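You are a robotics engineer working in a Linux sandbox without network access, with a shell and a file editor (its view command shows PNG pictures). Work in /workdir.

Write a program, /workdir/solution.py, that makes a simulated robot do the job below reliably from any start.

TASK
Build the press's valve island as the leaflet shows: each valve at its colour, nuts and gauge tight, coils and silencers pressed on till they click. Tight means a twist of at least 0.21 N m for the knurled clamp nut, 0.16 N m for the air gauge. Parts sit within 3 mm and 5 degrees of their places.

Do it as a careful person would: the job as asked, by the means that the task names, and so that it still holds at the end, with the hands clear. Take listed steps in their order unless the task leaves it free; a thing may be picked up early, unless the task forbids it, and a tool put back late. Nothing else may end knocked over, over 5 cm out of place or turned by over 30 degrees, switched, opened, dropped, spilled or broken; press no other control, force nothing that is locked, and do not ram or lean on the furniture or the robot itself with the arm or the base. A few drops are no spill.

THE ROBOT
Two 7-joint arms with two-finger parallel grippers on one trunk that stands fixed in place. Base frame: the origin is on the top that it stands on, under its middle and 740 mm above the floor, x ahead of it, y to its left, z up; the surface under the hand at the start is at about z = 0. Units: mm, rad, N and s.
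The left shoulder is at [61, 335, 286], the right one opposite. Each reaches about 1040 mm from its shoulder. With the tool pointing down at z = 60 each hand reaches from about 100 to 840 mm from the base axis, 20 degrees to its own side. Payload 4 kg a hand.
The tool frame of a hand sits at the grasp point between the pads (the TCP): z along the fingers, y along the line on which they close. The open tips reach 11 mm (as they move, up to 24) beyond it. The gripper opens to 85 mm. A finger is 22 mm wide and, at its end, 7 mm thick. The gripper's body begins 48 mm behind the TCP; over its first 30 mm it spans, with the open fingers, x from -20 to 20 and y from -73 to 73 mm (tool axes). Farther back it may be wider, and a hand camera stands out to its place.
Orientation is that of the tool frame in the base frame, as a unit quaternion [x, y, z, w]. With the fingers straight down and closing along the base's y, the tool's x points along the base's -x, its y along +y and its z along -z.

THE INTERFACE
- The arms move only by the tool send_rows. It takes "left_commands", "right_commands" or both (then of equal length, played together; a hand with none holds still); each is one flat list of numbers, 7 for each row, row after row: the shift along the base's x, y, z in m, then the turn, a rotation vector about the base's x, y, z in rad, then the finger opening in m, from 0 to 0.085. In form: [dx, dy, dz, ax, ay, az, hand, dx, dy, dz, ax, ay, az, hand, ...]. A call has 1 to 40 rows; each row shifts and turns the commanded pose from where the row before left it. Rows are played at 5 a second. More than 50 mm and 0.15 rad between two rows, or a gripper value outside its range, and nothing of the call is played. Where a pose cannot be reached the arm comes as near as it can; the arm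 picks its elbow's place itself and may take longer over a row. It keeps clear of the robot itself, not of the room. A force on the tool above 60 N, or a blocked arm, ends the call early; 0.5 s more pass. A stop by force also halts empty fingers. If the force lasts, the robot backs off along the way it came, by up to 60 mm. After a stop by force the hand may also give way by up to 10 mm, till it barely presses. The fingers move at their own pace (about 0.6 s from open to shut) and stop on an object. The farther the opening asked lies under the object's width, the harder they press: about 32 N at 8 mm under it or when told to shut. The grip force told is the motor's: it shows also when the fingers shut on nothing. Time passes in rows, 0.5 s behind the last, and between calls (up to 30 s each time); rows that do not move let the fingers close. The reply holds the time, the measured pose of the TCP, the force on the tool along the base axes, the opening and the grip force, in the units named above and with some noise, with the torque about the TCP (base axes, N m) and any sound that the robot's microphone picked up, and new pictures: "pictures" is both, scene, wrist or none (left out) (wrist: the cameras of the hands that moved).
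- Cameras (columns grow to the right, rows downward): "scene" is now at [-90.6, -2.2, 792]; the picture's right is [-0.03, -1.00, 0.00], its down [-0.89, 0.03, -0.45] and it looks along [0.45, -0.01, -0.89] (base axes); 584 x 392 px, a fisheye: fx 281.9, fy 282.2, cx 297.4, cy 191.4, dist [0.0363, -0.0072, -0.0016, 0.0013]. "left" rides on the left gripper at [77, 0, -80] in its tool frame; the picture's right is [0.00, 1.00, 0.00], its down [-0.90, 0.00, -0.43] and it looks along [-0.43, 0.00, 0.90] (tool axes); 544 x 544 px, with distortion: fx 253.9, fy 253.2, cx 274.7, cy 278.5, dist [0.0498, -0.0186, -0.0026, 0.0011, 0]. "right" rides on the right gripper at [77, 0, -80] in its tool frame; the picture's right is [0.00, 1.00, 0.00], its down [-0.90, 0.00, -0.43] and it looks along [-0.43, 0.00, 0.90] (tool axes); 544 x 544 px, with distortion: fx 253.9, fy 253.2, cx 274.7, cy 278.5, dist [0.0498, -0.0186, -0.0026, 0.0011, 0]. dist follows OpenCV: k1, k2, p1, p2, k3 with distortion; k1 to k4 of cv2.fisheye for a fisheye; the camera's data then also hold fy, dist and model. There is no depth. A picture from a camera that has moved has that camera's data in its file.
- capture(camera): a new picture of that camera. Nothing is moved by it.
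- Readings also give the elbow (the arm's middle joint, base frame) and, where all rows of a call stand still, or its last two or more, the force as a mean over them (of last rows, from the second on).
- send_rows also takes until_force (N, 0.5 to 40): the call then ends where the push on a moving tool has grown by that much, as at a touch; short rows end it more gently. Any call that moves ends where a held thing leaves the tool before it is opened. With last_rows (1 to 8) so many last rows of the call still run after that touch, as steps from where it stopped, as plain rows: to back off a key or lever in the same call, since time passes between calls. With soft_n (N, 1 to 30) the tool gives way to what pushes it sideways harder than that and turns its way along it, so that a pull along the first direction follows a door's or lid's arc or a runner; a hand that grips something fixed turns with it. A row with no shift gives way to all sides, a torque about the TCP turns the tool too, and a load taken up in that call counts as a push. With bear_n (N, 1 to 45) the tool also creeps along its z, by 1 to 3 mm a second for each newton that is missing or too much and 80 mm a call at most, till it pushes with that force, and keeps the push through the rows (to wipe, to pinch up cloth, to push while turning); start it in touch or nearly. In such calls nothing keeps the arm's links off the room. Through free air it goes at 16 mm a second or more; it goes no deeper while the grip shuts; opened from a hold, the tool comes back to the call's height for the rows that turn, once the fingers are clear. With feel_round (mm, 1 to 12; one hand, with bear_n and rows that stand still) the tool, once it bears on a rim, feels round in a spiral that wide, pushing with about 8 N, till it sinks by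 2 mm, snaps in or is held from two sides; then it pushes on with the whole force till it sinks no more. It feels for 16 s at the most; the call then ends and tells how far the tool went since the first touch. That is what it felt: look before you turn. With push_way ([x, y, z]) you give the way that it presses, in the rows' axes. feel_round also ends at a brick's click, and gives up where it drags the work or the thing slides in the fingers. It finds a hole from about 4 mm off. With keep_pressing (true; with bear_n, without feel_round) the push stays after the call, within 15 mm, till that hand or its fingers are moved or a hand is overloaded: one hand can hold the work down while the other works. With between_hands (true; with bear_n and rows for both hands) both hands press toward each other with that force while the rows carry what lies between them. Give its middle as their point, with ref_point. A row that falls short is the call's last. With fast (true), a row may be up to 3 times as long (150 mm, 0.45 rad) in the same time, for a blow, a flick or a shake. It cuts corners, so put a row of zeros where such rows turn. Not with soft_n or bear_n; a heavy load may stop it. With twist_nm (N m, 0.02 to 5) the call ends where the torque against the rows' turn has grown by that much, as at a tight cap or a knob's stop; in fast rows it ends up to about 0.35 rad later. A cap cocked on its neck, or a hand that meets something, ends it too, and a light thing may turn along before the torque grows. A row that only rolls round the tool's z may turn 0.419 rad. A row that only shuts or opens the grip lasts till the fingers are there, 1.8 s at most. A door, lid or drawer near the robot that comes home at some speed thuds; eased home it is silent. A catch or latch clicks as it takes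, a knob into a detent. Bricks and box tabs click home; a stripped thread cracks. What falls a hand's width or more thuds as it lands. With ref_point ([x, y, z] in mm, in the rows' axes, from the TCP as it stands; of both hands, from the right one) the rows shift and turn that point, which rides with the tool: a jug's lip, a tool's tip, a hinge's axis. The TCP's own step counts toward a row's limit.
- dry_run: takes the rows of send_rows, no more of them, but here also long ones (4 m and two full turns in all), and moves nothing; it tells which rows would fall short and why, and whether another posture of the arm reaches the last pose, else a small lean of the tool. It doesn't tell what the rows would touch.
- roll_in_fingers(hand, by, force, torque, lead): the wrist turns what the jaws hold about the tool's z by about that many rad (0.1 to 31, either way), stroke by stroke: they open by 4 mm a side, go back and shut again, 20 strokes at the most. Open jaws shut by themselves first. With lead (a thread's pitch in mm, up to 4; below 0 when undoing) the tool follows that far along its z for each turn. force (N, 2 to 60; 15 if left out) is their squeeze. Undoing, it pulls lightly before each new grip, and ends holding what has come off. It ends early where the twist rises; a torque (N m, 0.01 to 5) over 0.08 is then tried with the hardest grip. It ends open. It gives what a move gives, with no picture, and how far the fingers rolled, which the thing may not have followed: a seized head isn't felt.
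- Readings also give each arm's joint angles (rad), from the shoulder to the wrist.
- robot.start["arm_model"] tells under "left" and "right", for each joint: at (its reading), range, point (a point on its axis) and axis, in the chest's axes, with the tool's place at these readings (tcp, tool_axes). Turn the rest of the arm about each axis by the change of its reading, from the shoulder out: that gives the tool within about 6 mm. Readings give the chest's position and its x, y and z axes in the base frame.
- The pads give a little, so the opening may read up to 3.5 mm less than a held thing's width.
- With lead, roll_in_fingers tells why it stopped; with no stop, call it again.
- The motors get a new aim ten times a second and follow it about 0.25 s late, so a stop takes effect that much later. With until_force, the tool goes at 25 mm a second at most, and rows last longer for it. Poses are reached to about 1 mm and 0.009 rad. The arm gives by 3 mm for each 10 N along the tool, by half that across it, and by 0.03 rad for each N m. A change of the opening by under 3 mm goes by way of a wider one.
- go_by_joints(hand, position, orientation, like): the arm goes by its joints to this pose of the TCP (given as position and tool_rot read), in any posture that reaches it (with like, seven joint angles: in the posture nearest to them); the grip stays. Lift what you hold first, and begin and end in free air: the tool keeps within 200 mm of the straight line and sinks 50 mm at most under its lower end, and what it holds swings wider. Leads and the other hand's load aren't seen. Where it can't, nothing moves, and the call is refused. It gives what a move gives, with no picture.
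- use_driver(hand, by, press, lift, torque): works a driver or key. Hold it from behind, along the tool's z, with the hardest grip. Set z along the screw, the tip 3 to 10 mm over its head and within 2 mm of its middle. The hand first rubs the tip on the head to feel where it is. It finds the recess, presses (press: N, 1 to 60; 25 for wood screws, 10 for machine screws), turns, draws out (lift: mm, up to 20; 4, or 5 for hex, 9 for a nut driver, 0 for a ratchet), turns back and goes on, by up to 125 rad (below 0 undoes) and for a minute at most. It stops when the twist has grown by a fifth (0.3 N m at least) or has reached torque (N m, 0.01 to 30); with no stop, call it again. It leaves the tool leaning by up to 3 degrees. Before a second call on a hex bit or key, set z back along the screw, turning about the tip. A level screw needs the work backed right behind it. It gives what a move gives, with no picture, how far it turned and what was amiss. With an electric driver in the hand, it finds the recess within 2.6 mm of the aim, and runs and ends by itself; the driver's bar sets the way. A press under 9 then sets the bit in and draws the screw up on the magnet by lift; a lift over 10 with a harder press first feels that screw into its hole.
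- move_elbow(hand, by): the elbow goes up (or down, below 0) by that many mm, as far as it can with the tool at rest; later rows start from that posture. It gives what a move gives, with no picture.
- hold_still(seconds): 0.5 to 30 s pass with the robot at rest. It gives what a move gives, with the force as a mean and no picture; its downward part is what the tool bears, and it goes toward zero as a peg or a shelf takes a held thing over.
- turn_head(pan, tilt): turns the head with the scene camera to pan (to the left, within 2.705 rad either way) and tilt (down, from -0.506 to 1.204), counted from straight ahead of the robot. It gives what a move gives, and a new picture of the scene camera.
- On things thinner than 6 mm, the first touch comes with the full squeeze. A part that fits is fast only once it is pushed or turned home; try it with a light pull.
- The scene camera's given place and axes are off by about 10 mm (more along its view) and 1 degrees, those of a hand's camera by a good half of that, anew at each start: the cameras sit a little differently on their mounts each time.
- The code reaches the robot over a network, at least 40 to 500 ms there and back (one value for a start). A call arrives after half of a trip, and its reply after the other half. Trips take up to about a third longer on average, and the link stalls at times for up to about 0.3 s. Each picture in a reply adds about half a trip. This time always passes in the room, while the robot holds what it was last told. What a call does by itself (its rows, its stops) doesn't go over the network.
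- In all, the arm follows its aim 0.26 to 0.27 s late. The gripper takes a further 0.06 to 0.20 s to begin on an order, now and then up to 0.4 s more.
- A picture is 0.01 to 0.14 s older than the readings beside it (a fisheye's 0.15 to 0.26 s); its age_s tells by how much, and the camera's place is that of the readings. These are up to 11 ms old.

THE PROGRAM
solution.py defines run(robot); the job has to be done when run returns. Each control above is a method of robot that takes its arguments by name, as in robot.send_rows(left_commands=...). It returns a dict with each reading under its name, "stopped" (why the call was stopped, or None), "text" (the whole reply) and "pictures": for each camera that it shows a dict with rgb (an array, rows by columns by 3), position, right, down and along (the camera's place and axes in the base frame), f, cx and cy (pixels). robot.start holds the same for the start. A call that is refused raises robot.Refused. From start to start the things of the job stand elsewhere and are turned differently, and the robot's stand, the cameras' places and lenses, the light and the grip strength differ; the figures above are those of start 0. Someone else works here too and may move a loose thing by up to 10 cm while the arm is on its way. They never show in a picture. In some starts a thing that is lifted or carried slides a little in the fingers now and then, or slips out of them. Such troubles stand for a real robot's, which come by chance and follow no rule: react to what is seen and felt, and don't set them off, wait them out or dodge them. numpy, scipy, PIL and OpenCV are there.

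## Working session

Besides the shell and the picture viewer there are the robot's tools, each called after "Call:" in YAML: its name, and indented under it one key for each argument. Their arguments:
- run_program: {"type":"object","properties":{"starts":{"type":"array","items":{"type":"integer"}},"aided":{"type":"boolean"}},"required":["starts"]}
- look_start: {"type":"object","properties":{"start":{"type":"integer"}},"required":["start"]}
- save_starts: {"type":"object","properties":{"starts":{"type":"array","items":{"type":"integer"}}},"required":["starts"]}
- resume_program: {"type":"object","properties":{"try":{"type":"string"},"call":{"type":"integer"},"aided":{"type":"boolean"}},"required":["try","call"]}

Start 0 reads:
t: 0.0
left_position: [353.3, 128.7, 369.5]
left_tool_rot: [0.0, 1.0, 0.0, 0.0]
left_force: [0.7, 1.0, 0.8]
left_torque: [0.01, -0.03, -0.02]
left_finger_gap: 85.0
left_grip_force: 0.0
left_joint angles: [0.206, 0.126, -0.452, 1.538, 0.054, 1.491, 2.482]
left_elbow: [112.7, 325.2, 700.5]
right_position: [500.5, -212.1, 298.2]
right_tool_rot: [0.0, 1.0, 0.0, 0.001]
right_force: [-0.1, 0.1, -0.2]
right_torque: [0.02, -0.03, -0.02]
right_finger_gap: 85.3
right_grip_force: 0.1
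right_joint angles: [-0.37, 0.574, -1.084, 1.414, 0.504, 1.45, 2.438]
right_elbow: [267.9, -418.8, 642.6]
chest position: [-0.1, -0.1, 285.9]
chest axes: [[1.0, 0.0004, 0.0], [-0.0004, 1.0, 0.0], [0.0, 0.0, 1.0]]
head pan, tilt: [-0.031, 1.107]
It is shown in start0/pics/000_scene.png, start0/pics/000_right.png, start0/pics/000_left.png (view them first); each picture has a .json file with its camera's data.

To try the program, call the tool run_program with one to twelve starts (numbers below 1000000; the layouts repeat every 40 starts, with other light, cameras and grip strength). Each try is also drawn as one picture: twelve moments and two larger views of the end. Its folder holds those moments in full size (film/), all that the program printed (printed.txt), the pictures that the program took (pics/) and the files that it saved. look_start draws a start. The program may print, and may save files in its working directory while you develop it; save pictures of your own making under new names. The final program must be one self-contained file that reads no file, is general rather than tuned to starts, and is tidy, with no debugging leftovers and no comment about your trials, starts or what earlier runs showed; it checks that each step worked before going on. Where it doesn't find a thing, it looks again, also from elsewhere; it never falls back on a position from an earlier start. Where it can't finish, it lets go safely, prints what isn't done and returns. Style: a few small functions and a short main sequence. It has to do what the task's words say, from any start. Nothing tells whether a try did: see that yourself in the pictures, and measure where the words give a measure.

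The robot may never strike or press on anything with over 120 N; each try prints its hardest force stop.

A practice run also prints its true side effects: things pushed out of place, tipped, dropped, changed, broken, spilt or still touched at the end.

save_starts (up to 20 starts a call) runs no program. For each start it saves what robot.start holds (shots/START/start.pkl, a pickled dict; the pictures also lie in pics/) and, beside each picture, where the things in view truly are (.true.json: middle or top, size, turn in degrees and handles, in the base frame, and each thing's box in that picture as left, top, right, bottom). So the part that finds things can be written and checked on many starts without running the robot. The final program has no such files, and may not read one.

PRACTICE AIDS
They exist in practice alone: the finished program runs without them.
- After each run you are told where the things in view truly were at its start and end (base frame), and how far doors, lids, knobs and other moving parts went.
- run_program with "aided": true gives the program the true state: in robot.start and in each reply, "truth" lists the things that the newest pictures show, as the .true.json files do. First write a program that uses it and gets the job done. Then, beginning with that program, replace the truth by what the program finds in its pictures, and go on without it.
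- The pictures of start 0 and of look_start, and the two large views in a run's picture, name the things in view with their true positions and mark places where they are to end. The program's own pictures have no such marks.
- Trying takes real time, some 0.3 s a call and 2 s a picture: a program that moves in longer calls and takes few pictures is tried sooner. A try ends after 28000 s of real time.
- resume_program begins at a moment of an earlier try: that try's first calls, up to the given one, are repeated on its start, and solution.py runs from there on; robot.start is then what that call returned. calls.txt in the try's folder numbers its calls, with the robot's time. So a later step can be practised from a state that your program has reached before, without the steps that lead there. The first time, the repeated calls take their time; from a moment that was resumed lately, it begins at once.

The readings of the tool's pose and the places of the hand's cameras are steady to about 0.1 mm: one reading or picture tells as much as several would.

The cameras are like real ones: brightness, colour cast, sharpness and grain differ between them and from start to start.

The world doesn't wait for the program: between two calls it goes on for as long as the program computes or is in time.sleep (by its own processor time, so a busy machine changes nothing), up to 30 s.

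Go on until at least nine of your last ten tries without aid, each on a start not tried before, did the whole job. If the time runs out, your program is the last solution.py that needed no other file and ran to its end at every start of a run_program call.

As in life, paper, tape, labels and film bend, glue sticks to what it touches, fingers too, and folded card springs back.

```bash
cd /workdir; ls -laR . | head -50; cat start0/pics/*.json
```

```text
.:
total 16
drwxr-xr-x  4 agent agent 4096 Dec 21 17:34 .
drwxr-xr-x 22 root  root  4096 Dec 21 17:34 ..
drwxr-xr-x  2 agent agent 4096 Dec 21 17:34 pics
drwxr-xr-x  3 agent agent 4096 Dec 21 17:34 start0

./pics:
total 8
drwxr-xr-x 2 agent agent 4096 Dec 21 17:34 .
drwxr-xr-x 4 agent agent 4096 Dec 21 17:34 ..

./start0:
total 12
drwxr-xr-x 3 agent agent 4096 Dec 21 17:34 .
drwxr-xr-x 4 agent agent 4096 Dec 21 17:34 ..
drwxr-xr-x 2 agent agent 4096 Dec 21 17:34 pics

./start0/pics:
total 1012
drwxr-xr-x 2 agent agent   4096 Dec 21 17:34 .
drwxr-xr-x 3 agent agent   4096 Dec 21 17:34 ..
-rw-r--r-- 1 agent agent    272 Jan  1  1970 000_left.json
-rw-r--r-- 1 agent agent 353961 Jan  1  1970 000_left.png
-rw-r--r-- 1 agent agent    274 Jan  1  1970 000_right.json
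-rw-r--r-- 1 agent agent 353831 Jan  1  1970 000_right.png
-rw-r--r-- 1 agent agent    272 Jan  1  1970 000_scene.json
-rw-r--r-- 1 agent agent 301592 Jan  1  1970 000_scene.png
{"position": [276.7, 128.5, 449.3], "right": [-0.0013, 1.0, -0.0011], "down": [0.9028, 0.0016, 0.4299], "along": [0.4299, -0.0003, -0.9028], "f": 253.9, "cx": 274.7, "cy": 278.5, "fy": 253.2, "dist": [0.0498, -0.0186, -0.0026, 0.0011, 0], "model": "radial", "age_s": 0.08}{"position": [422.9, -212.2, 377.1], "right": [-0.0002, 1.0, -0.0002], "down": [0.9022, 0.0003, 0.4313], "along": [0.4313, -0.0001, -0.9022], "f": 253.9, "cx": 274.7, "cy": 278.5, "fy": 253.2, "dist": [0.0498, -0.0186, -0.0026, 0.0011, 0], "model": "radial", "age_s": 0.076}{"position": [-90.6, -2.2, 792.0], "right": [-0.0305, -0.9995, 0.0], "down": [-0.8938, 0.0273, -0.4476], "along": [0.4474, -0.0136, -0.8942], "f": 281.9, "cx": 297.4, "cy": 191.4, "fy": 282.2, "dist": [0.0363, -0.0072, -0.0016, 0.0013], "model": "fisheye", "age_s": 0.211}
```

View /workdir/start0/pics/000_scene.png

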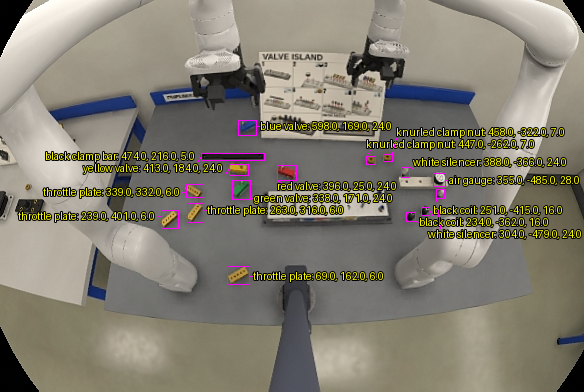

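View /workdir/start0/pics/000_right.png

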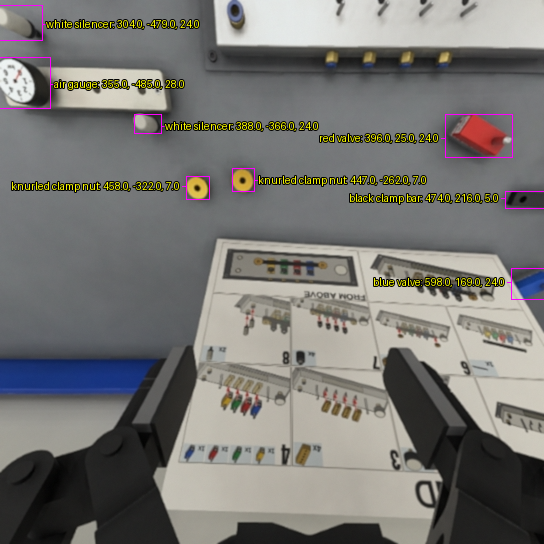

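View /workdir/start0/pics/000_left.png

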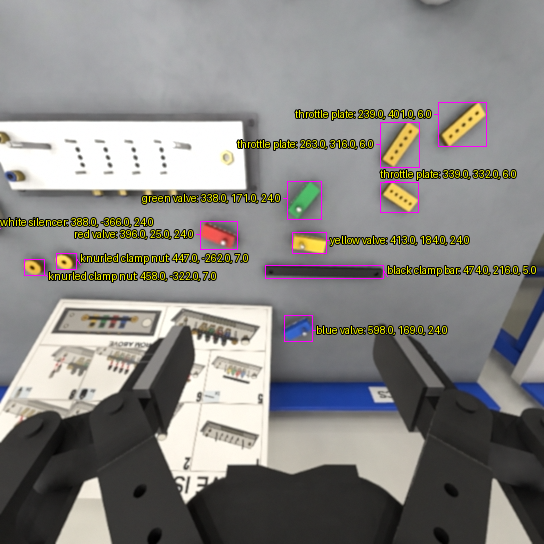

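Call:
save_starts:
  starts: [0,1,2,3,4,5,6,7,8,9,10,11,12,13,14,15,16,17,18,19]

```text
shots/0: start.pkl, pics/000_scene.true.json, pics/000_right.true.json, pics/000_left.true.json
shots/1: start.pkl, pics/000_scene.true.json, pics/000_right.true.json, pics/000_left.true.json
shots/2: start.pkl, pics/000_scene.true.json, pics/000_right.true.json, pics/000_left.true.json
shots/3: start.pkl, pics/000_scene.true.json, pics/000_right.true.json, pics/000_left.true.json
shots/4: start.pkl, pics/000_scene.true.json, pics/000_right.true.json, pics/000_left.true.json
shots/5: start.pkl, pics/000_scene.true.json, pics/000_right.true.json, pics/000_left.true.json
shots/6: start.pkl, pics/000_scene.true.json, pics/000_right.true.json, pics/000_left.true.json
shots/7: start.pkl, pics/000_scene.true.json, pics/000_right.true.json, pics/000_left.true.json
shots/8: start.pkl, pics/000_scene.true.json, pics/000_right.true.json, pics/000_left.true.json
shots/9: start.pkl, pics/000_scene.true.json, pics/000_right.true.json, pics/000_left.true.json
shots/10: start.pkl, pics/000_scene.true.json, pics/000_right.true.json, pics/000_left.true.json
shots/11: start.pkl, pics/000_scene.true.json, pics/000_right.true.json, pics/000_left.true.json
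shots/12: start.pkl, pics/000_scene.true.json, pics/000_right.true.json, pics/000_left.true.json
shots/13: start.pkl, pics/000_scene.true.json, pics/000_right.true.json, pics/000_left.true.json
shots/14: start.pkl, pics/000_scene.true.json, pics/000_right.true.json, pics/000_left.true.json
shots/15: start.pkl, pics/000_scene.true.json, pics/000_right.true.json, pics/000_left.true.json
shots/16: start.pkl, pics/000_scene.true.json, pics/000_right.true.json, pics/000_left.true.json
shots/17: start.pkl, pics/000_scene.true.json, pics/000_right.true.json, pics/000_left.true.json
shots/18: start.pkl, pics/000_scene.true.json, pics/000_right.true.json, pics/000_left.true.json
shots/19: start.pkl, pics/000_scene.true.json, pics/000_right.true.json, pics/000_left.true.json
```

Call:
look_start:
  start: 1

```text
t: 0.0
left_position: [439.9, 133.3, 290.5]
left_tool_rot: [0.0, 1.0, 0.0, 0.0]
left_force: [0.3, -0.3, -0.3]
left_torque: [0.02, 0.01, 0.0]
left_finger_gap: 84.9
left_grip_force: 0.1
left_joint angles: [0.007, 0.38, -0.672, 1.531, 0.241, 1.316, 2.436]
left_elbow: [213.4, 334.9, 677.6]
right_position: [405.6, -216.9, 373.0]
right_tool_rot: [0.0, 1.0, 0.0, 0.001]
right_force: [0.5, -0.4, -0.1]
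right_torque: [-0.01, 0.01, 0.0]
right_finger_gap: 85.1
right_grip_force: 0.1
right_joint angles: [-0.628, 0.339, -1.307, 1.494, 0.326, 1.557, 2.473]
right_elbow: [163.4, -415.5, 687.1]
chest position: [0.0, -0.2, 285.7]
chest axes: [[1.0, 0.0004, 0.0], [-0.0004, 1.0, 0.0], [0.0, 0.0, 1.0]]
head pan, tilt: [0.363, 1.016]
pictures: runs/002_start1/pics/000_scene.png, runs/002_start1/pics/000_right.png, runs/002_start1/pics/000_left.png
```

```bash
cd /workdir; cat shots/0/pics/000_scene.true.json | python3 -m json.tool | head -150; python3 -c "
import pickle
d=pickle.load(open('shots/0/start.pkl','rb'))
for k,v in d.items():
    if k=='pictures':
        for c,p in v.items(): print(c,{a:(b if a!='rgb' else b.shape) for a,b in p.items()})
    else: print(k,v)
"; nproc; free -g; python3 -V; pip list 2>/dev/null
```

```text
{
    "time_s": 0.0,
    "things": [
        {
            "name": "throttle plate",
            "centre": [
                263.0,
                316.0,
                6.0
            ],
            "size": [
                22.0,
                56.0,
                12.0
            ],
            "yaw": -120.0,
            "tilt": 0,
            "foot_top_z": [
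                0.0,
                12.0
            ],
            "box": [
                187,
                203,
                203,
                222
            ]
        },
        {
            "name": "blue valve",
            "centre": [
                598.0,
                169.0,
                24.0
            ],
            "size": [
                22.0,
                56.0,
                48.0
            ],
            "yaw": 31.0,
            "tilt": 0,
            "foot_top_z": [
                0.0,
                48.0
            ],
            "box": [
                238,
                120,
                256,
                135
            ]
        },
        {
            "name": "throttle plate",
            "centre": [
                69.0,
                162.0,
                6.0
            ],
            "size": [
                22.0,
                56.0,
                12.0
            ],
            "yaw": 31.0,
            "tilt": 0,
            "foot_top_z": [
                0.0,
                12.0
            ],
            "box": [
                227,
                266,
                249,
                284
            ]
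        },
        {
            "name": "red valve",
            "centre": [
                396.0,
                25.0,
                24.0
            ],
            "size": [
                22.0,
                56.0,
                48.0
            ],
            "yaw": -24.0,
            "tilt": 0,
            "foot_top_z": [
                0.0,
                48.0
            ],
            "box": [
                277,
                165,
                296,
                180
            ]
        },
        {
            "name": "throttle plate",
            "centre": [
                339.0,
                332.0,
                6.0
            ],
            "size": [
                22.0,
                56.0,
                12.0
            ],
            "yaw": 149.0,
            "tilt": 0,
            "foot_top_z": [
                0.0,
                12.0
            ],
            "box": [
                186,
                184,
                203,
                197
            ]
        },
        {
            "name": "green valve",
            "centre": [
                338.0,
                171.0,
                24.0
            ],
            "size": [
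                22.0,
                56.0,
                48.0
            ],
            "yaw": -129.0,
            "tilt": 0,
            "foot_top_z": [
                0.0,
                48.0
            ],
            "box": [
                232,
                180,
                250,
stopped None
text t: 0.0
left_position: [353.3, 128.7, 369.5]
left_tool_rot: [0.0, 1.0, 0.0, 0.0]
left_force: [0.7, 1.0, 0.8]
left_torque: [0.01, -0.03, -0.02]
left_finger_gap: 85.0
left_grip_force: 0.0
left_joint angles: [0.206, 0.126, -0.452, 1.538, 0.054, 1.491, 2.482]
left_elbow: [112.7, 325.2, 700.5]
right_position: [500.5, -212.1, 298.2]
right_tool_rot: [0.0, 1.0, 0.0, 0.001]
right_force: [-0.1, 0.1, -0.2]
right_torque: [0.02, -0.03, -0.02]
right_finger_gap: 85.3
right_grip_force: 0.1
right_joint angles: [-0.37, 0.574, -1.084, 1.414, 0.504, 1.45, 2.438]
right_elbow: [267.9, -418.8, 642.6]
chest position: [-0.1, -0.1, 285.9]
chest axes: [[1.0, 0.0004, 0.0], [-0.0004, 1.0, 0.0], [0.0, 0.0, 1.0]]
head pan, tilt: [-0.031, 1.107]
t 0.0
left_position [353.3, 128.7, 369.5]
left_tool_rot [0.0, 1.0, 0.0, 0.0]
left_force [0.7, 1.0, 0.8]
left_torque [0.01, -0.03, -0.02]
left_finger_gap 85.0
left_grip_force 0.0
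left_joint angles [0.206, 0.126, -0.452, 1.538, 0.054, 1.491, 2.482]
left_elbow [112.7, 325.2, 700.5]
right_position [500.5, -212.1, 298.2]
right_tool_rot [0.0, 1.0, 0.0, 0.001]
right_force [-0.1, 0.1, -0.2]
right_torque [0.02, -0.03, -0.02]
right_finger_gap 85.3
right_grip_force 0.1
right_joint angles [-0.37, 0.574, -1.084, 1.414, 0.504, 1.45, 2.438]
right_elbow [267.9, -418.8, 642.6]
chest position [-0.1, -0.1, 285.9]
chest axes [[1.0, 0.0004, 0.0], [-0.0004, 1.0, 0.0], [0.0, 0.0, 1.0]]
head pan, tilt [-0.031, 1.107]
scene {'position': array([-90.6,  -2.2, 792. ]), 'right': array([-0.0305, -0.9995,  0.    ]), 'down': array([-0.8938,  0.0273, -0.4476]), 'along': array([ 0.4474, -0.0136, -0.8942]), 'f': 281.9, 'cx': 297.4, 'cy': 191.4, 'fy': 282.2, 'dist': array([ 0.0363, -0.0072, -0.0016,  0.0013]), 'model': 'fisheye', 'age_s': 0.211, 'rgb': (392, 584, 3)}
right {'position': array([ 422.9, -212.2,  377.1]), 'right': array([-2.e-04,  1.e+00, -2.e-04]), 'down': array([9.022e-01, 3.000e-04, 4.313e-01]), 'along': array([ 4.313e-01, -1.000e-04, -9.022e-01]), 'f': 253.9, 'cx': 274.7, 'cy': 278.5, 'fy': 253.2, 'dist': array([ 0.0498, -0.0186, -0.0026,  0.0011,  0.    ]), 'model': 'radial', 'age_s': 0.076, 'rgb': (544, 544, 3)}
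left {'position': array([276.7, 128.5, 449.3]), 'right': array([-0.0013,  1.    , -0.0011]), 'down': array([0.9028, 0.0016, 0.4299]), 'along': array([ 4.299e-01, -3.000e-04, -9.028e-01]), 'f': 253.9, 'cx': 274.7, 'cy': 278.5, 'fy': 253.2, 'dist': array([ 0.0498, -0.0186, -0.0026,  0.0011,  0.    ]), 'model': 'radial', 'age_s': 0.08, 'rgb': (544, 544, 3)}
arm_model {'left': {'at': [0.20525, 0.12531, -0.45274, 1.53833, 0.05498, 1.49069, 2.48186], 'range': [[-3.05433, 3.05433], [-2.19911, 2.19911], [-3.05433, 3.05433], [0.03491, 2.53073], [-3.05433, 3.05433], [-2.04204, 2.04204], [-3.05433, 3.05433]], 'point': [[60.0, 330.0, -128.3], [61.1, 335.3, 0.0], [88.1, 336.1, 208.8], [110.0, 325.7, 417.8], [270.4, 193.4, 401.5], [353.7, 128.6, 393.0], [353.6, 128.5, 225.6]], 'axis': [[0.0, 0.0, -1.0], [0.2037, 0.979, 0.0], [0.1224, -0.0255, 0.9922], [0.6081, 0.792, -0.0547], [0.7879, -0.6106, -0.0801], [0.6125, 0.7905, 0.0], [-0.0001, 0.0001, -1.0]], 'slides': [False, False, False, False, False, False, False], 'tcp': [353.6, 128.5, 83.5], 'tool_axes': [[-1.0, -0.0004, 0.0001], [-0.0004, 1.0, 0.0001], [-0.0001, 0.0001, -1.0]]}, 'right': {'at': [-0.37018, 0.57474, -1.08367, 1.41284, 0.50527, 1.44967, 2.4377], 'range': [[-3.05433, 3.05433], [-2.19911, 2.19911], [-3.05433, 3.05433], [0.03491, 2.53073], [-3.05433, 3.05433], [-2.04204, 2.04204], [-3.05433, 3.05433]], 'point': [[60.0, -330.0, -128.3], [58.1, -335.0, 0.0], [162.4, -382.3, 176.6], [265.7, -419.2, 356.3], [420.1, -280.9, 334.4], [500.2, -212.7, 321.8], [500.3, -212.4, 154.3]], 'axis': [[0.0, 0.0, 1.0], [0.3618, 0.9323, 0.0], [-0.5068, 0.1967, -0.8393], [-0.5221, 0.7047, 0.4804], [-0.7571, -0.6423, 0.1193], [-0.6469, 0.7626, -0.0002], [-0.0013, -0.0009, 1.0]], 'slides': [False, False, False, False, False, False, False], 'tcp':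 [500.5, -212.3, 12.3], 'tool_axes': [[-1.0, 0.0004, -0.0013], [0.0004, 1.0, 0.0009], [0.0013, 0.0009, -1.0]]}}
2
               total        used        free      shared  buff/cache   available
Mem:               3           0           3           0           0           3
Swap:              0           0           0
Python 3.13.15
```

View /workdir/runs/002_start1/pics/000_scene.png

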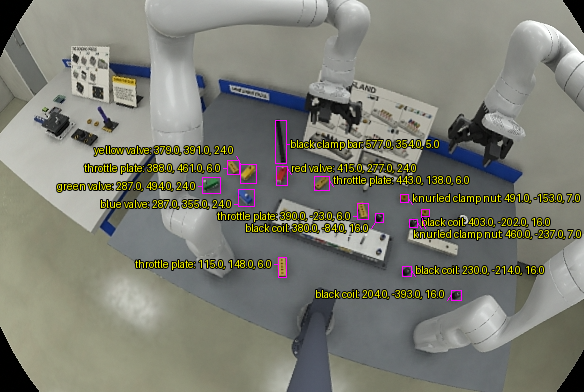

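```bash
cd /workdir; cat > lst.py <<'E'
import json,sys
for s in map(int,sys.argv[1:]):
    seen={}
    for c in ['scene','left','right']:
        d=json.load(open(f'shots/{s}/pics/000_{c}.true.json'))
        if s==0: print([k for k in d])
        for t in d['things']:
            k=(t['name'],tuple(t.get('centre',t.get('top',[]))))
            seen.setdefault(k,{a:b for a,b in t.items() if a!='box'})
    print('---',s)
    for k in sorted(seen): print(seen[k])
E
python3 lst.py 0 1 2; python3 -c "
import cv2,scipy,numpy,PIL;print(cv2.__version__,scipy.__version__,numpy.__version__,PIL.__version__)"; python3 -c "import torch" ; python3 -c "import sklearn"; python3 -c "import matplotlib"; which gcc g++ cc
```

```text
['time_s', 'things']
['time_s', 'things']
['time_s', 'things']
--- 0
{'name': 'air gauge', 'centre': [355.0, -485.0, 28.0], 'size': [40.0, 40.0, 36.0], 'yaw': -90.0, 'tilt': 0, 'foot_top_z': [10.0, 46.0]}
{'name': 'black clamp bar', 'centre': [474.0, 216.0, 5.0], 'size': [224.0, 18.0, 10.0], 'yaw': -92.0, 'tilt': 0, 'foot_top_z': [0.0, 10.0]}
{'name': 'black coil', 'centre': [234.0, -362.0, 16.0], 'size': [22.0, 22.0, 32.0], 'yaw': 75.0, 'tilt': 0, 'foot_top_z': [0.0, 32.0]}
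{'name': 'black coil', 'centre': [251.0, -415.0, 16.0], 'size': [22.0, 22.0, 32.0], 'yaw': -66.0, 'tilt': 0, 'foot_top_z': [0.0, 32.0]}
{'name': 'blue valve', 'centre': [598.0, 169.0, 24.0], 'size': [22.0, 56.0, 48.0], 'yaw': 31.0, 'tilt': 0, 'foot_top_z': [0.0, 48.0]}
{'name': 'green valve', 'centre': [338.0, 171.0, 24.0], 'size': [22.0, 56.0, 48.0], 'yaw': -129.0, 'tilt': 0, 'foot_top_z': [0.0, 48.0]}
{'name': 'knurled clamp nut', 'centre': [447.0, -262.0, 7.0], 'size': [28.0, 28.0, 14.0], 'yaw': 178.0, 'tilt': 0, 'foot_top_z': [0.0, 14.0]}
{'name': 'knurled clamp nut', 'centre': [458.0, -322.0, 7.0], 'size': [28.0, 28.0, 14.0], 'yaw': 167.0, 'tilt': 0, 'foot_top_z': [0.0, 14.0]}
{'name': 'red valve', 'centre': [396.0, 25.0, 24.0], 'size': [22.0, 56.0, 48.0], 'yaw': -24.0, 'tilt': 0, 'foot_top_z': [0.0, 48.0]}
{'name': 'throttle plate', 'centre': [69.0, 162.0, 6.0], 'size': [22.0, 56.0, 12.0], 'yaw': 31.0, 'tilt': 0, 'foot_top_z': [0.0, 12.0]}
{'name': 'throttle plate', 'centre': [239.0, 401.0, 6.0], 'size': [22.0, 56.0, 12.0], 'yaw': 44.0, 'tilt': 0, 'foot_top_z': [0.0, 12.0]}
{'name': 'throttle plate', 'centre': [263.0, 316.0, 6.0], 'size': [22.0, 56.0, 12.0], 'yaw': -120.0, 'tilt': 0, 'foot_top_z': [0.0, 12.0]}
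{'name': 'throttle plate', 'centre': [339.0, 332.0, 6.0], 'size': [22.0, 56.0, 12.0], 'yaw': 149.0, 'tilt': 0, 'foot_top_z': [0.0, 12.0]}
{'name': 'white silencer', 'centre': [304.0, -479.0, 24.0], 'size': [16.0, 16.0, 47.0], 'yaw': -115.0, 'tilt': 0, 'foot_top_z': [0.0, 47.0]}
{'name': 'white silencer', 'centre': [388.0, -366.0, 24.0], 'size': [16.0, 16.0, 47.0], 'yaw': 134.0, 'tilt': 0, 'foot_top_z': [0.0, 47.0]}
{'name': 'yellow valve', 'centre': [413.0, 184.0, 24.0], 'size': [22.0, 56.0, 48.0], 'yaw': 170.0, 'tilt': 0, 'foot_top_z': [0.0, 48.0]}
--- 1
{'name': 'black clamp bar', 'centre': [577.0, 354.0, 5.0], 'size': [224.0, 18.0, 10.0], 'yaw': 29.0, 'tilt': 0, 'foot_top_z': [0.0, 10.0]}
{'name': 'black coil', 'centre': [204.0, -393.0, 16.0], 'size': [22.0, 22.0, 32.0], 'yaw': 77.0, 'tilt': 0, 'foot_top_z': [0.0, 32.0]}
{'name': 'black coil', 'centre': [230.0, -214.0, 16.0], 'size': [22.0, 22.0, 32.0], 'yaw': -138.0, 'tilt': 0, 'foot_top_z': [0.0, 32.0]}
{'name': 'black coil', 'centre': [380.0, -84.0, 16.0], 'size': [22.0, 22.0, 32.0], 'yaw': 158.0, 'tilt': 0, 'foot_top_z': [0.0, 32.0]}
{'name': 'black coil', 'centre': [403.0, -202.0, 16.0], 'size': [22.0, 22.0, 32.0], 'yaw': 33.0, 'tilt': 0, 'foot_top_z': [0.0, 32.0]}
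{'name': 'blue valve', 'centre': [287.0, 355.0, 24.0], 'size': [22.0, 56.0, 48.0], 'yaw': 155.0, 'tilt': 0, 'foot_top_z': [0.0, 48.0]}
{'name': 'green valve', 'centre': [287.0, 494.0, 24.0], 'size': [22.0, 56.0, 48.0], 'yaw': 54.0, 'tilt': 0, 'foot_top_z': [0.0, 48.0]}
{'name': 'knurled clamp nut', 'centre': [460.0, -237.0, 7.0], 'size': [28.0, 28.0, 14.0], 'yaw': -108.0, 'tilt': 0, 'foot_top_z': [0.0, 14.0]}
{'name': 'knurled clamp nut', 'centre': [491.0, -153.0, 7.0], 'size': [28.0, 28.0, 14.0], 'yaw': 71.0, 'tilt': 0, 'foot_top_z': [0.0, 14.0]}
{'name': 'red valve', 'centre': [415.0, 277.0, 24.0], 'size': [22.0, 56.0, 48.0], 'yaw': -87.0, 'tilt': 0, 'foot_top_z': [0.0, 48.0]}
{'name': 'throttle plate', 'centre': [115.0, 148.0, 6.0], 'size': [22.0, 56.0, 12.0], 'yaw': -65.0, 'tilt': 0, 'foot_top_z': [0.0, 12.0]}
{'name': 'throttle plate', 'centre': [388.0, 461.0, 6.0], 'size': [22.0, 56.0, 12.0], 'yaw': 146.0, 'tilt': 0, 'foot_top_z': [0.0, 12.0]}
{'name': 'throttle plate', 'centre': [390.0, -23.0, 6.0], 'size': [22.0, 56.0, 12.0], 'yaw': -60.0, 'tilt': 0, 'foot_top_z': [0.0, 12.0]}
{'name': 'throttle plate', 'centre': [443.0, 138.0, 6.0], 'size': [22.0, 56.0, 12.0], 'yaw': -111.0, 'tilt': 0, 'foot_top_z': [0.0, 12.0]}
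{'name': 'white silencer', 'centre': [468.0, -12.0, 24.0], 'size': [16.0, 16.0, 47.0], 'yaw': 31.0, 'tilt': 0, 'foot_top_z': [0.0, 47.0]}
{'name': 'yellow valve', 'centre': [379.0, 391.0, 24.0], 'size': [22.0, 56.0, 48.0], 'yaw': -102.0, 'tilt': 0, 'foot_top_z': [0.0, 48.0]}
--- 2
{'name': 'black clamp bar', 'centre': [295.0, 506.0, 5.0], 'size': [224.0, 18.0, 10.0], 'yaw': 86.0, 'tilt': 0, 'foot_top_z': [0.0, 10.0]}
{'name': 'black coil', 'centre': [142.0, -208.0, 16.0], 'size': [22.0, 22.0, 32.0], 'yaw': 39.0, 'tilt': 0, 'foot_top_z': [0.0, 32.0]}
{'name': 'black coil', 'centre': [203.0, -375.0, 16.0], 'size': [22.0, 22.0, 32.0], 'yaw': 94.0, 'tilt': 0, 'foot_top_z': [0.0, 32.0]}
{'name': 'black coil', 'centre': [208.0, -297.0, 16.0], 'size': [22.0, 22.0, 32.0], 'yaw': 111.0, 'tilt': 0, 'foot_top_z': [0.0, 32.0]}
{'name': 'black coil', 'centre': [258.0, -462.0, 16.0], 'size': [22.0, 22.0, 32.0], 'yaw': 8.0, 'tilt': 0, 'foot_top_z': [0.0, 32.0]}
{'name': 'blue valve', 'centre': [345.0, 360.0, 24.0], 'size': [22.0, 56.0, 48.0], 'yaw': -173.0, 'tilt': 0, 'foot_top_z': [0.0, 48.0]}
{'name': 'green valve', 'centre': [368.0, 439.0, 24.0], 'size': [22.0, 56.0, 48.0], 'yaw': -96.0, 'tilt': 0, 'foot_top_z': [0.0, 48.0]}
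{'name': 'knurled clamp nut', 'centre': [475.0, -84.0, 7.0], 'size': [28.0, 28.0, 14.0], 'yaw': -35.0, 'tilt': 0, 'foot_top_z': [0.0, 14.0]}
{'name': 'knurled clamp nut', 'centre': [566.0, -326.0, 7.0], 'size': [28.0, 28.0, 14.0], 'yaw': -161.0, 'tilt': 0, 'foot_top_z': [0.0, 14.0]}
{'name': 'red valve', 'centre': [432.0, 147.0, 24.0], 'size': [22.0, 56.0, 48.0], 'yaw': 163.0, 'tilt': 0, 'foot_top_z': [0.0, 48.0]}
{'name': 'throttle plate', 'centre': [193.0, 400.0, 6.0], 'size': [22.0, 56.0, 12.0], 'yaw': -81.0, 'tilt': 0, 'foot_top_z': [0.0, 12.0]}
{'name': 'throttle plate', 'centre': [457.0, 40.0, 6.0], 'size': [22.0, 56.0, 12.0], 'yaw': 77.0, 'tilt': 0, 'foot_top_z': [0.0, 12.0]}
{'name': 'throttle plate', 'centre': [480.0, 518.0, 6.0], 'size': [22.0, 56.0, 12.0], 'yaw': -75.0, 'tilt': 0, 'foot_top_z': [0.0, 12.0]}
{'name': 'throttle plate', 'centre': [546.0, 195.0, 6.0], 'size': [22.0, 56.0, 12.0], 'yaw': -55.0, 'tilt': 0, 'foot_top_z': [0.0, 12.0]}
{'name': 'white silencer', 'centre': [355.0, -176.0, 8.0], 'size': [16.0, 16.0, 47.0], 'yaw': 106.0, 'tilt': 90, 'foot_top_z': [-4.0, 19.0]}
{'name': 'yellow valve', 'centre': [397.0, 230.0, 24.0], 'size': [22.0, 56.0, 48.0], 'yaw': 156.0, 'tilt': 0, 'foot_top_z': [0.0, 48.0]}
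4.12.0 1.16.1 2.3.5 12.3.0Traceback (most recent call last):
  File "<string>", line 1, in <module>
    import torch
ModuleNotFoundError: No module named 'torch'
Traceback (most recent call last):
  File "<string>", line 1, in <module>
    import sklearn
ModuleNotFoundError: No module named 'sklearn'
Traceback (most recent call last):
  File "<string>", line 1, in <module>
    import matplotlib
ModuleNotFoundError: No module named 'matplotlib'
which: no gcc in (/usr/local/sbin:/usr/local/bin:/usr/sbin:/usr/bin:/sbin:/bin)
which: no g++ in (/usr/local/sbin:/usr/local/bin:/usr/sbin:/usr/bin:/sbin:/bin)
which: no cc in (/usr/local/sbin:/usr/local/bin:/usr/sbin:/usr/bin:/sbin:/bin)
```

Call:
save_starts:
  starts: [20,21,22,23,24,25,26,27,28,29]

```text
shots/20: start.pkl, pics/000_scene.true.json, pics/000_right.true.json, pics/000_left.true.json
shots/21: start.pkl, pics/000_scene.true.json, pics/000_right.true.json, pics/000_left.true.json
shots/22: start.pkl, pics/000_scene.true.json, pics/000_right.true.json, pics/000_left.true.json
shots/23: start.pkl, pics/000_scene.true.json, pics/000_right.true.json, pics/000_left.true.json
shots/24: start.pkl, pics/000_scene.true.json, pics/000_right.true.json, pics/000_left.true.json
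shots/25: start.pkl, pics/000_scene.true.json, pics/000_right.true.json, pics/000_left.true.json
shots/26: start.pkl, pics/000_scene.true.json, pics/000_right.true.json, pics/000_left.true.json
shots/27: start.pkl, pics/000_scene.true.json, pics/000_right.true.json, pics/000_left.true.json
shots/28: start.pkl, pics/000_scene.true.json, pics/000_right.true.json, pics/000_left.true.json
shots/29: start.pkl, pics/000_scene.true.json, pics/000_right.true.json, pics/000_left.true.json
```

```bash
cd /workdir; cat > lst.py <<'E'
import json,sys
def things(s):
    seen={}
    for c in ['scene','left','right']:
        d=json.load(open(f'shots/{s}/pics/000_{c}.true.json'))
        for t in d['things']:
            k=(t['name'],tuple(t.get('centre',t.get('top',[]))))
            seen.setdefault(k,t)
    return [seen[k] for k in sorted(seen)]
if __name__=='__main__':
  for s in map(int,sys.argv[1:]):
    print(s,' '.join('%s(%d,%d%s)'%(''.join(w[:2] for w in t['name'].split()[:2]),t['centre'][0],t['centre'][1],(',T%d'%t['tilt'] if t['tilt'] else '')) for t in things(s)))
E
python3 lst.py $(seq 0 29); python3 -c "
from PIL import Image
import glob
W=Image.new('RGB',(584*3,392*4))
for i in range(12):
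    W.paste(Image.open(f'shots/{i}/pics/000_scene.png'),(584*(i%3),392*(i//3)))
W.save('pics/m.png')
"
```

```text
0 aiga(355,-485) blcl(474,216) blco(234,-362) blco(251,-415) blva(598,169) grva(338,171) kncl(447,-262) kncl(458,-322) reva(396,25) thpl(69,162) thpl(239,401) thpl(263,316) thpl(339,332) whsi(304,-479) whsi(388,-366) yeva(413,184)
1 blcl(577,354) blco(204,-393) blco(230,-214) blco(380,-84) blco(403,-202) blva(287,355) grva(287,494) kncl(460,-237) kncl(491,-153) reva(415,277) thpl(115,148) thpl(388,461) thpl(390,-23) thpl(443,138) whsi(468,-12) yeva(379,391)
2 blcl(295,506) blco(142,-208) blco(203,-375) blco(208,-297) blco(258,-462) blva(345,360) grva(368,439) kncl(475,-84) kncl(566,-326) reva(432,147) thpl(193,400) thpl(457,40) thpl(480,518) thpl(546,195) whsi(355,-176,T90) yeva(397,230)
3 blcl(544,341) blco(185,-257) blco(232,-351) blco(260,-403) blco(310,-388) blva(280,292) grva(407,401) kncl(389,-125) kncl(525,-365) reva(374,254) thpl(93,204) thpl(299,495) thpl(342,392) thpl(403,-64) whsi(449,-254) yeva(397,310)
4 blcl(425,256) blco(102,-251) blco(135,-144) blco(225,-226) blco(291,-177) blva(563,469) grva(463,359) kncl(373,-98) kncl(479,-210) reva(254,371) thpl(382,463) thpl(461,143) thpl(546,386) whsi(399,-179) whsi(472,-30) yeva(355,376)
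5 blcl(525,325) blco(172,-205) blco(266,-307) blco(276,-374) blco(293,-462) blva(435,341) grva(356,347) kncl(450,-239) kncl(480,-420) reva(384,121) thpl(110,55) thpl(148,271) thpl(250,264) thpl(429,204) whsi(409,-307) yeva(430,258)
6 blcl(409,344) blco(113,-79) blco(169,-181) blco(218,-374) blco(252,-281) blva(399,487) grva(391,602) kncl(344,-136) kncl(403,-126) reva(240,321) thpl(329,216) thpl(349,396) thpl(396,40) thpl(544,342) whsi(380,-245) yeva(315,321)
7 blcl(442,26) blco(177,-232) blco(189,-352) blco(276,-247) blva(411,373) grva(281,380) kncl(413,-213) kncl(608,-322) reva(474,169) thpl(180,253) thpl(288,295) thpl(425,521) thpl(587,339) whsi(381,-145) whsi(525,-267) yeva(368,274)
8 blcl(354,441) blco(74,-247) blco(185,-426) blco(209,-565) blva(360,156) grva(161,365) kncl(369,-446) kncl(453,-215) reva(406,92) thpl(109,188) thpl(269,256) thpl(372,-26) thpl(518,203) whsi(248,-371) whsi(395,-315) yeva(236,165)
9 blcl(465,210) blco(96,-587) blco(188,-440) blco(328,-675) blva(259,157) grva(136,279) kncl(368,-481) kncl(384,-362) reva(261,51) thpl(61,70) thpl(78,152) thpl(98,-169) thpl(350,-93) whsi(272,-499) whsi(272,-447,T90) yeva(353,147)
10 blcl(497,236) blco(19,-515) blco(56,-648) blco(118,-274) blco(228,-519) blva(301,220) grva(401,254) kncl(357,-373) kncl(470,-451) reva(279,53) thpl(173,69) thpl(299,328) thpl(331,141) thpl(368,-87) whsi(315,-280) yeva(195,160)
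11 blcl(466,120) blco(131,-271) blco(159,-336) blco(276,-246) blco(281,-195) blva(515,431) grva(297,536) kncl(473,-311) kncl(485,-135) reva(289,341) thpl(190,301) thpl(265,410) thpl(367,180) thpl(427,358) whsi(366,-170) yeva(498,270)
12 blcl(466,263) blco(157,-358) blco(231,-428) blco(260,-556) blco(279,-316) blva(246,412) grva(443,480) kncl(393,-259) kncl(445,-413) reva(275,242) thpl(118,259) thpl(157,25) thpl(277,342) thpl(409,226) whsi(452,-321) yeva(270,282)
13 blcl(416,390) blco(95,-153) blco(112,-199) blco(193,-272) blco(200,-159) blva(220,480) grva(179,603) kncl(374,-82) kncl(417,-301) reva(278,320) thpl(195,392) thpl(292,590) thpl(391,120) whsi(305,-220) whsi(385,-176) yeva(312,392)
14 blcl(523,470) blco(103,-201) blco(162,-136) blco(183,-418) blco(208,-300) blva(448,297) grva(382,589) kncl(411,-144) kncl(481,-284) reva(381,269) thpl(154,191) thpl(173,288) thpl(247,456) thpl(425,167) whsi(328,-217) yeva(313,435)
15 blcl(533,190) blco(164,-283) blco(247,-398) blco(286,-536) blva(218,190) grva(352,275) kncl(428,-365) kncl(513,-415) reva(296,113) thpl(75,234) thpl(176,331) thpl(471,26) thpl(489,-45) whsi(304,-393) whsi(309,-483) yeva(369,107)
16 blcl(421,416) blco(164,-314) blco(198,-373) blco(210,-449) blco(242,-332) blva(226,339) grva(176,416) kncl(371,-359) kncl(406,-305) reva(345,181) thpl(56,130) thpl(246,246) thpl(409,-25) thpl(484,290) whsi(357,-278) yeva(371,257)
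17 blcl(304,411) blco(77,-161) blco(113,-260) blco(319,-418) blco(376,-160) blva(378,444) grva(502,373) kncl(483,-206) kncl(544,-183) reva(424,239) thpl(142,47) thpl(169,352) thpl(383,127) thpl(539,502) whsi(400,-210,T90) yeva(417,322)
18 blcl(469,456) blco(160,-30) blco(181,-296) blco(211,-418) blco(366,-113) grva(293,548) kncl(500,-180) kncl(506,-34) reva(501,278) thpl(152,358) thpl(346,341) thpl(466,16) thpl(537,457) whsi(249,-235) whsi(304,-165,T90) yeva(357,436)
19 blcl(441,531) blco(100,-173) blco(193,-83) blco(214,-203) blco(230,-286) blva(145,542) grva(99,681) kncl(381,9) kncl(457,-109) reva(343,376) thpl(68,612) thpl(200,688) thpl(345,290) thpl(362,148) whsi(341,80) yeva(305,524)
20 blcl(559,433) blco(146,-26) blco(177,-155) blco(204,-262) blco(283,-190) blva(312,451) kncl(300,-102) kncl(455,-179) reva(244,413) thpl(115,620) thpl(368,609) thpl(384,389) thpl(431,312) whsi(386,-168) whsi(433,23) yeva(322,531)
21 blcl(208,463) blco(167,-302) blco(176,-171) blco(238,-115) blco(287,-160) blva(544,498) grva(511,572) kncl(417,-13) kncl(639,-77) reva(428,309) thpl(87,561) thpl(181,327) thpl(433,101) whsi(382,-145) whsi(468,-29) yeva(289,532)
22 blcl(149,428) blco(115,-246) blco(176,-354) blco(190,-190) blco(234,-230) blva(507,489) grva(402,579) kncl(391,-124) kncl(460,-301) reva(366,296) thpl(109,218) thpl(321,417) thpl(566,337) whsi(355,-270) whsi(416,-236) yeva(415,350)
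23 blcl(564,406) blco(279,-314) blco(279,-259) blco(416,-140) blva(337,456) grva(406,559) kncl(446,-18) kncl(461,-303) reva(411,284) thpl(158,255) thpl(172,361) thpl(413,102) thpl(511,47) whsi(355,-270) whsi(386,-51) yeva(321,371)
24 blcl(459,493) blco(87,-102) blco(159,-167) blco(183,-413) blco(239,-194) blva(199,442) grva(366,491) kncl(455,-45) kncl(472,-263) reva(422,199) thpl(27,196) thpl(207,663) thpl(340,-18) whsi(343,-88) whsi(404,-239) yeva(349,403)
25 aiga(316,-276) blcl(414,266) blco(109,-243) blco(110,-82) blco(181,-120) blco(241,-130) blva(277,491) grva(359,713) kncl(395,-4) kncl(491,-192) reva(319,426) thpl(275,583) thpl(550,471) whsi(326,-173) whsi(383,-123) yeva(424,490)
26 blcl(495,263) blco(161,-375) blco(161,-233) blco(288,-369) blva(560,344) grva(435,385) kncl(435,-256) kncl(557,-272) reva(412,182) thpl(178,406) thpl(218,267) thpl(296,259) thpl(455,51) whsi(285,-296) whsi(386,-227) yeva(405,270)
27 blcl(574,387) blco(121,-59) blco(171,-249) blco(241,-434) blco(268,-211) blva(439,439) grva(203,488) kncl(414,-160) kncl(479,-285) reva(393,297) thpl(165,308) thpl(266,569) thpl(459,162) whsi(215,-245) whsi(302,-268,T90) yeva(335,419)
28 blcl(569,451) blco(192,-214) blco(201,-414) blco(249,-363) blco(272,-209) blva(324,415) grva(410,426) kncl(439,-215) kncl(468,-268) reva(424,197) thpl(177,267) thpl(269,316) thpl(358,176) thpl(390,53) whsi(444,-135) yeva(362,315)
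29 blcl(361,270) blco(177,-288) blco(206,-184) blco(240,-281) blco(260,-345) blva(547,421) grva(309,458) kncl(458,-319) kncl(552,-170) reva(303,383) thpl(174,186) thpl(187,284) thpl(429,157) whsi(331,-116) whsi(401,-200,T90) yeva(441,391)
```

View /workdir/pics/m.png

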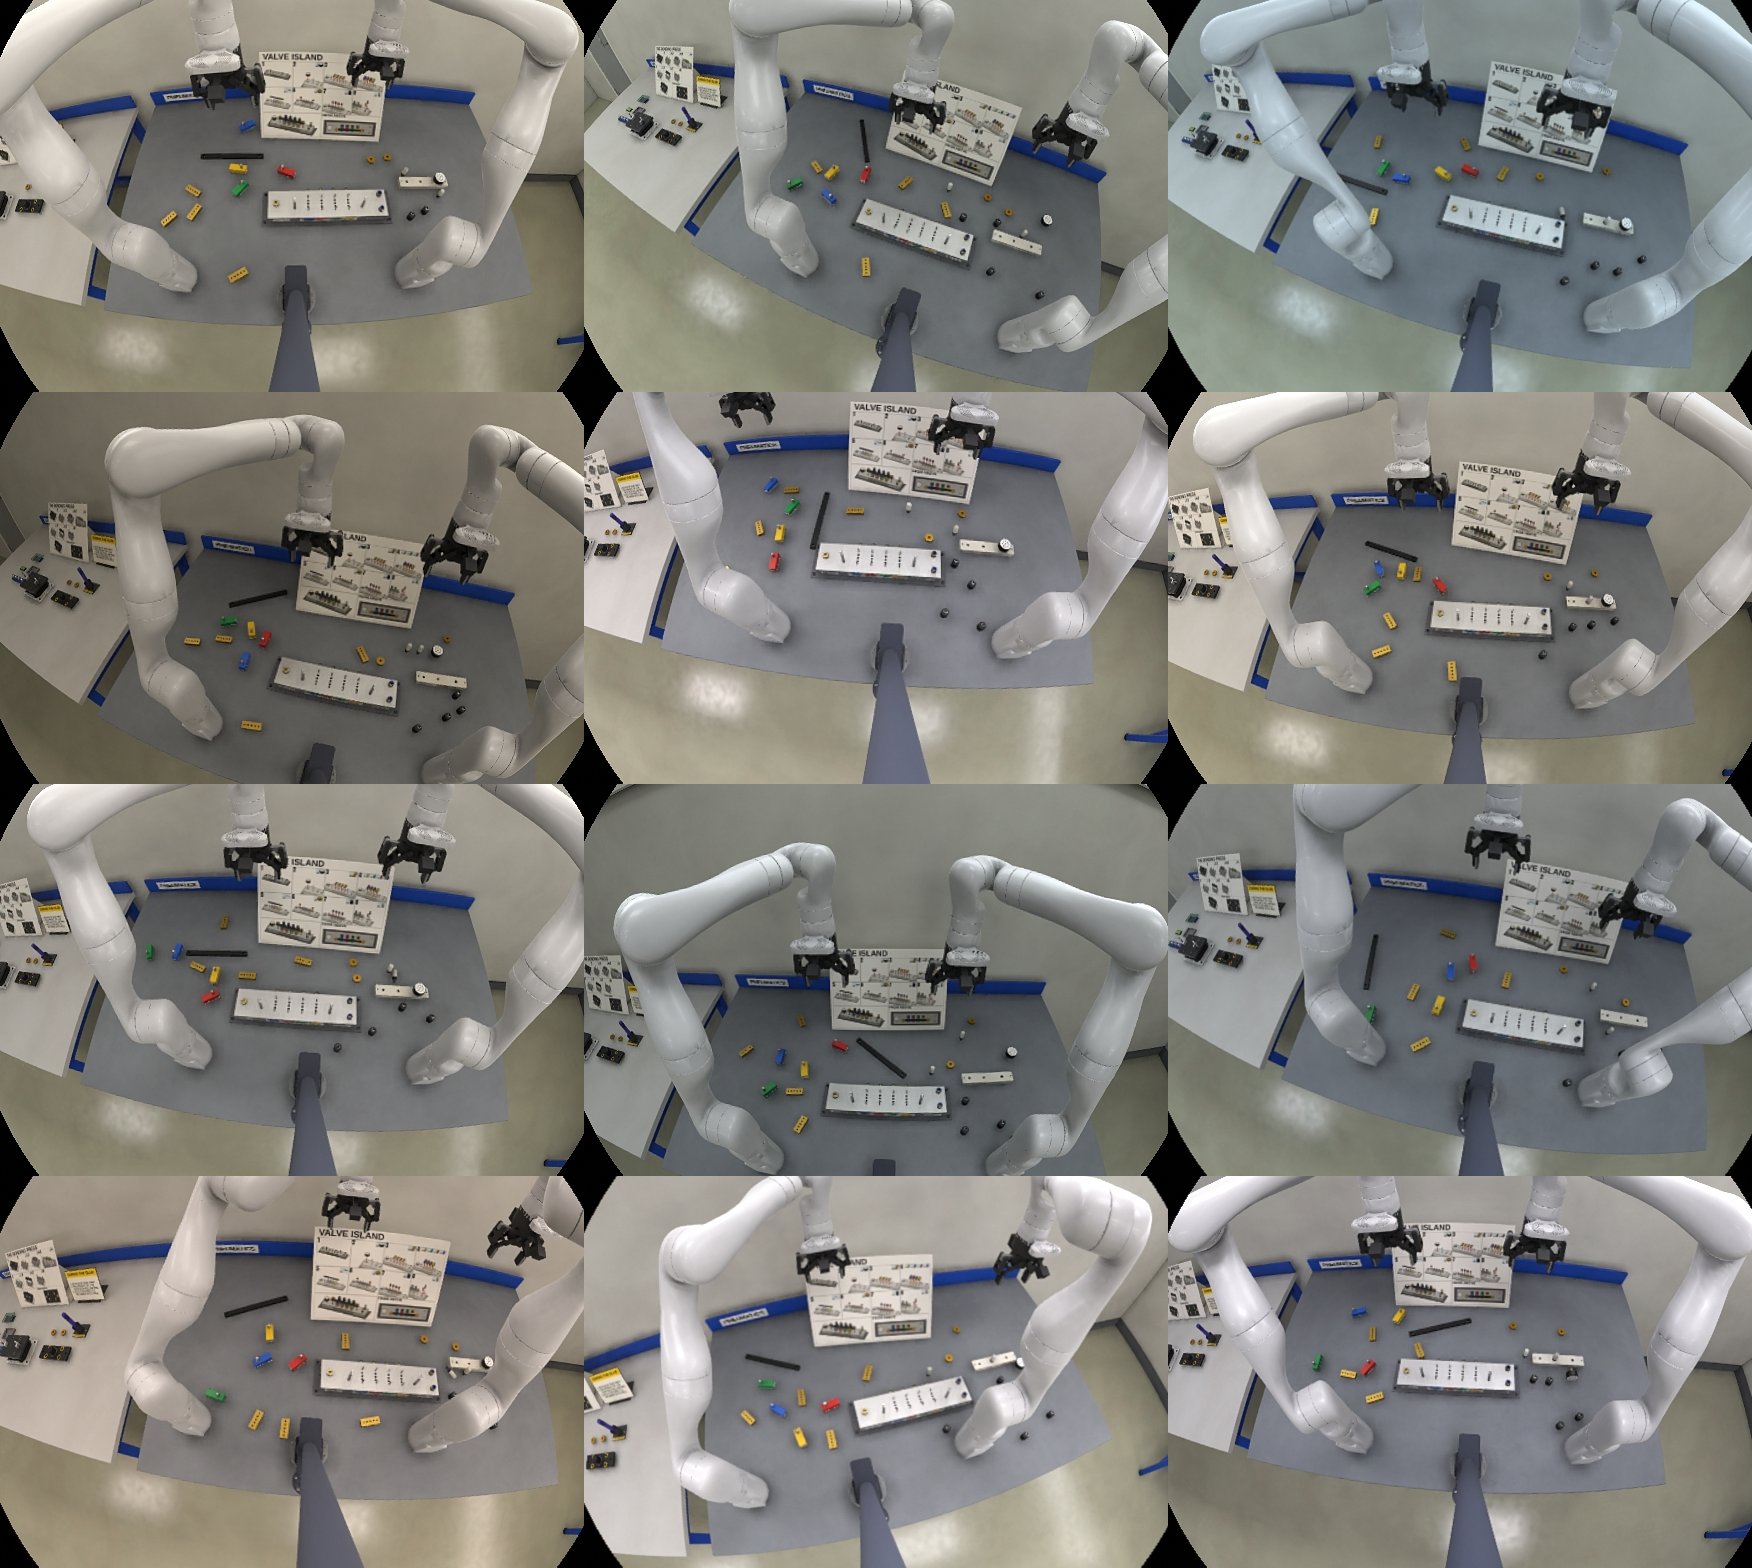

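```bash
cd /workdir; cat > lib0.py <<'E'
import numpy as np, cv2, json, pickle
from scipy.spatial.transform import Rotation as Rot
DOWN = Rot.from_quat([0,1,0,0])
def down(yaw=0., pitch=0.):
    return Rot.from_euler('z',yaw,degrees=True)*Rot.from_euler('y',-pitch,degrees=True)*DOWN
class Arm:
    def __init__(s, robot, name):
        s.robot, s.name = robot, name
        s.r = robot.start
        s.p = np.array(s.r[name+'_position'],float); s.R = Rot.from_quat(s.r[name+'_tool_rot']); s.gap=min(85,s.r[name+'_finger_gap'])
    def sync(s):
        s.p = np.array(s.r[s.name+'_position'],float); s.R = Rot.from_quat(s.r[s.name+'_tool_rot'])
    def go(s, p=None, R=None, gap=None, step=45., **kw):
        p = s.p if p is None else np.array(p,float); R = s.R if R is None else R
        if gap is not None: s.gap = gap
        d = p-s.p; w = (R*s.R.inv()).as_rotvec()
        n = max(1,int(np.ceil(max(np.linalg.norm(d)/step, np.linalg.norm(w)/0.14))))
        row = list(d/n/1000)+list(w/n)+[s.gap/1000]
        while n>0:
            k=min(n,40); n-=k
            s.r = s.robot.send_rows(**{s.name+'_commands':[float(x) for x in row*k]}, **kw)
            if s.r['stopped']: 
                print('STOP',s.r['stopped']); s.sync(); return s.r
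        s.p, s.R = p, R
        return s.r
    def pic(s):
        r = s.robot.capture(camera=s.name)
        return r
E
cat lib0.py > solution.py; cat >> solution.py <<'E'
def run(robot):
    L,R=Arm(robot,'left'),Arm(robot,'right')
    print(robot.start.get('truth'))
    L.go([300,350,350]); 
    r=R.go([450,-90,260],down(0,30)); print(r['text'])
    r=R.pic(); print(r['text']); print(r.get('truth'))
    R.go([450,-20,200],down(0,30)); R.pic()
    R.go([450,-160,200],down(0,30)); R.pic()
    R.go([450,-160,120],down(0,30)); R.pic()
    R.go([450,-20,120],down(0,30)); R.pic()
    R.go([400,-90,200],down(0,0));
    R.go([300,-90,160],down(0,0)); R.pic()
    R.go([220,-90,140],down(0,15)); R.pic()
    R.go([300,-200,120],down(0,0)); R.pic()
    R.go([300,20,120],down(0,0)); R.pic()
    R.go([350,-420,120],down(0,0)); R.pic()
    R.go([270,-400,100],down(0,0)); R.pic()
    L.go([380,170,130],down(0,0)); L.pic()
    L.go([300,330,100],down(0,0)); L.pic()
    r=robot.turn_head(pan=0,tilt=1.1); print(r['text'])
E
```

```text
(no output)
```

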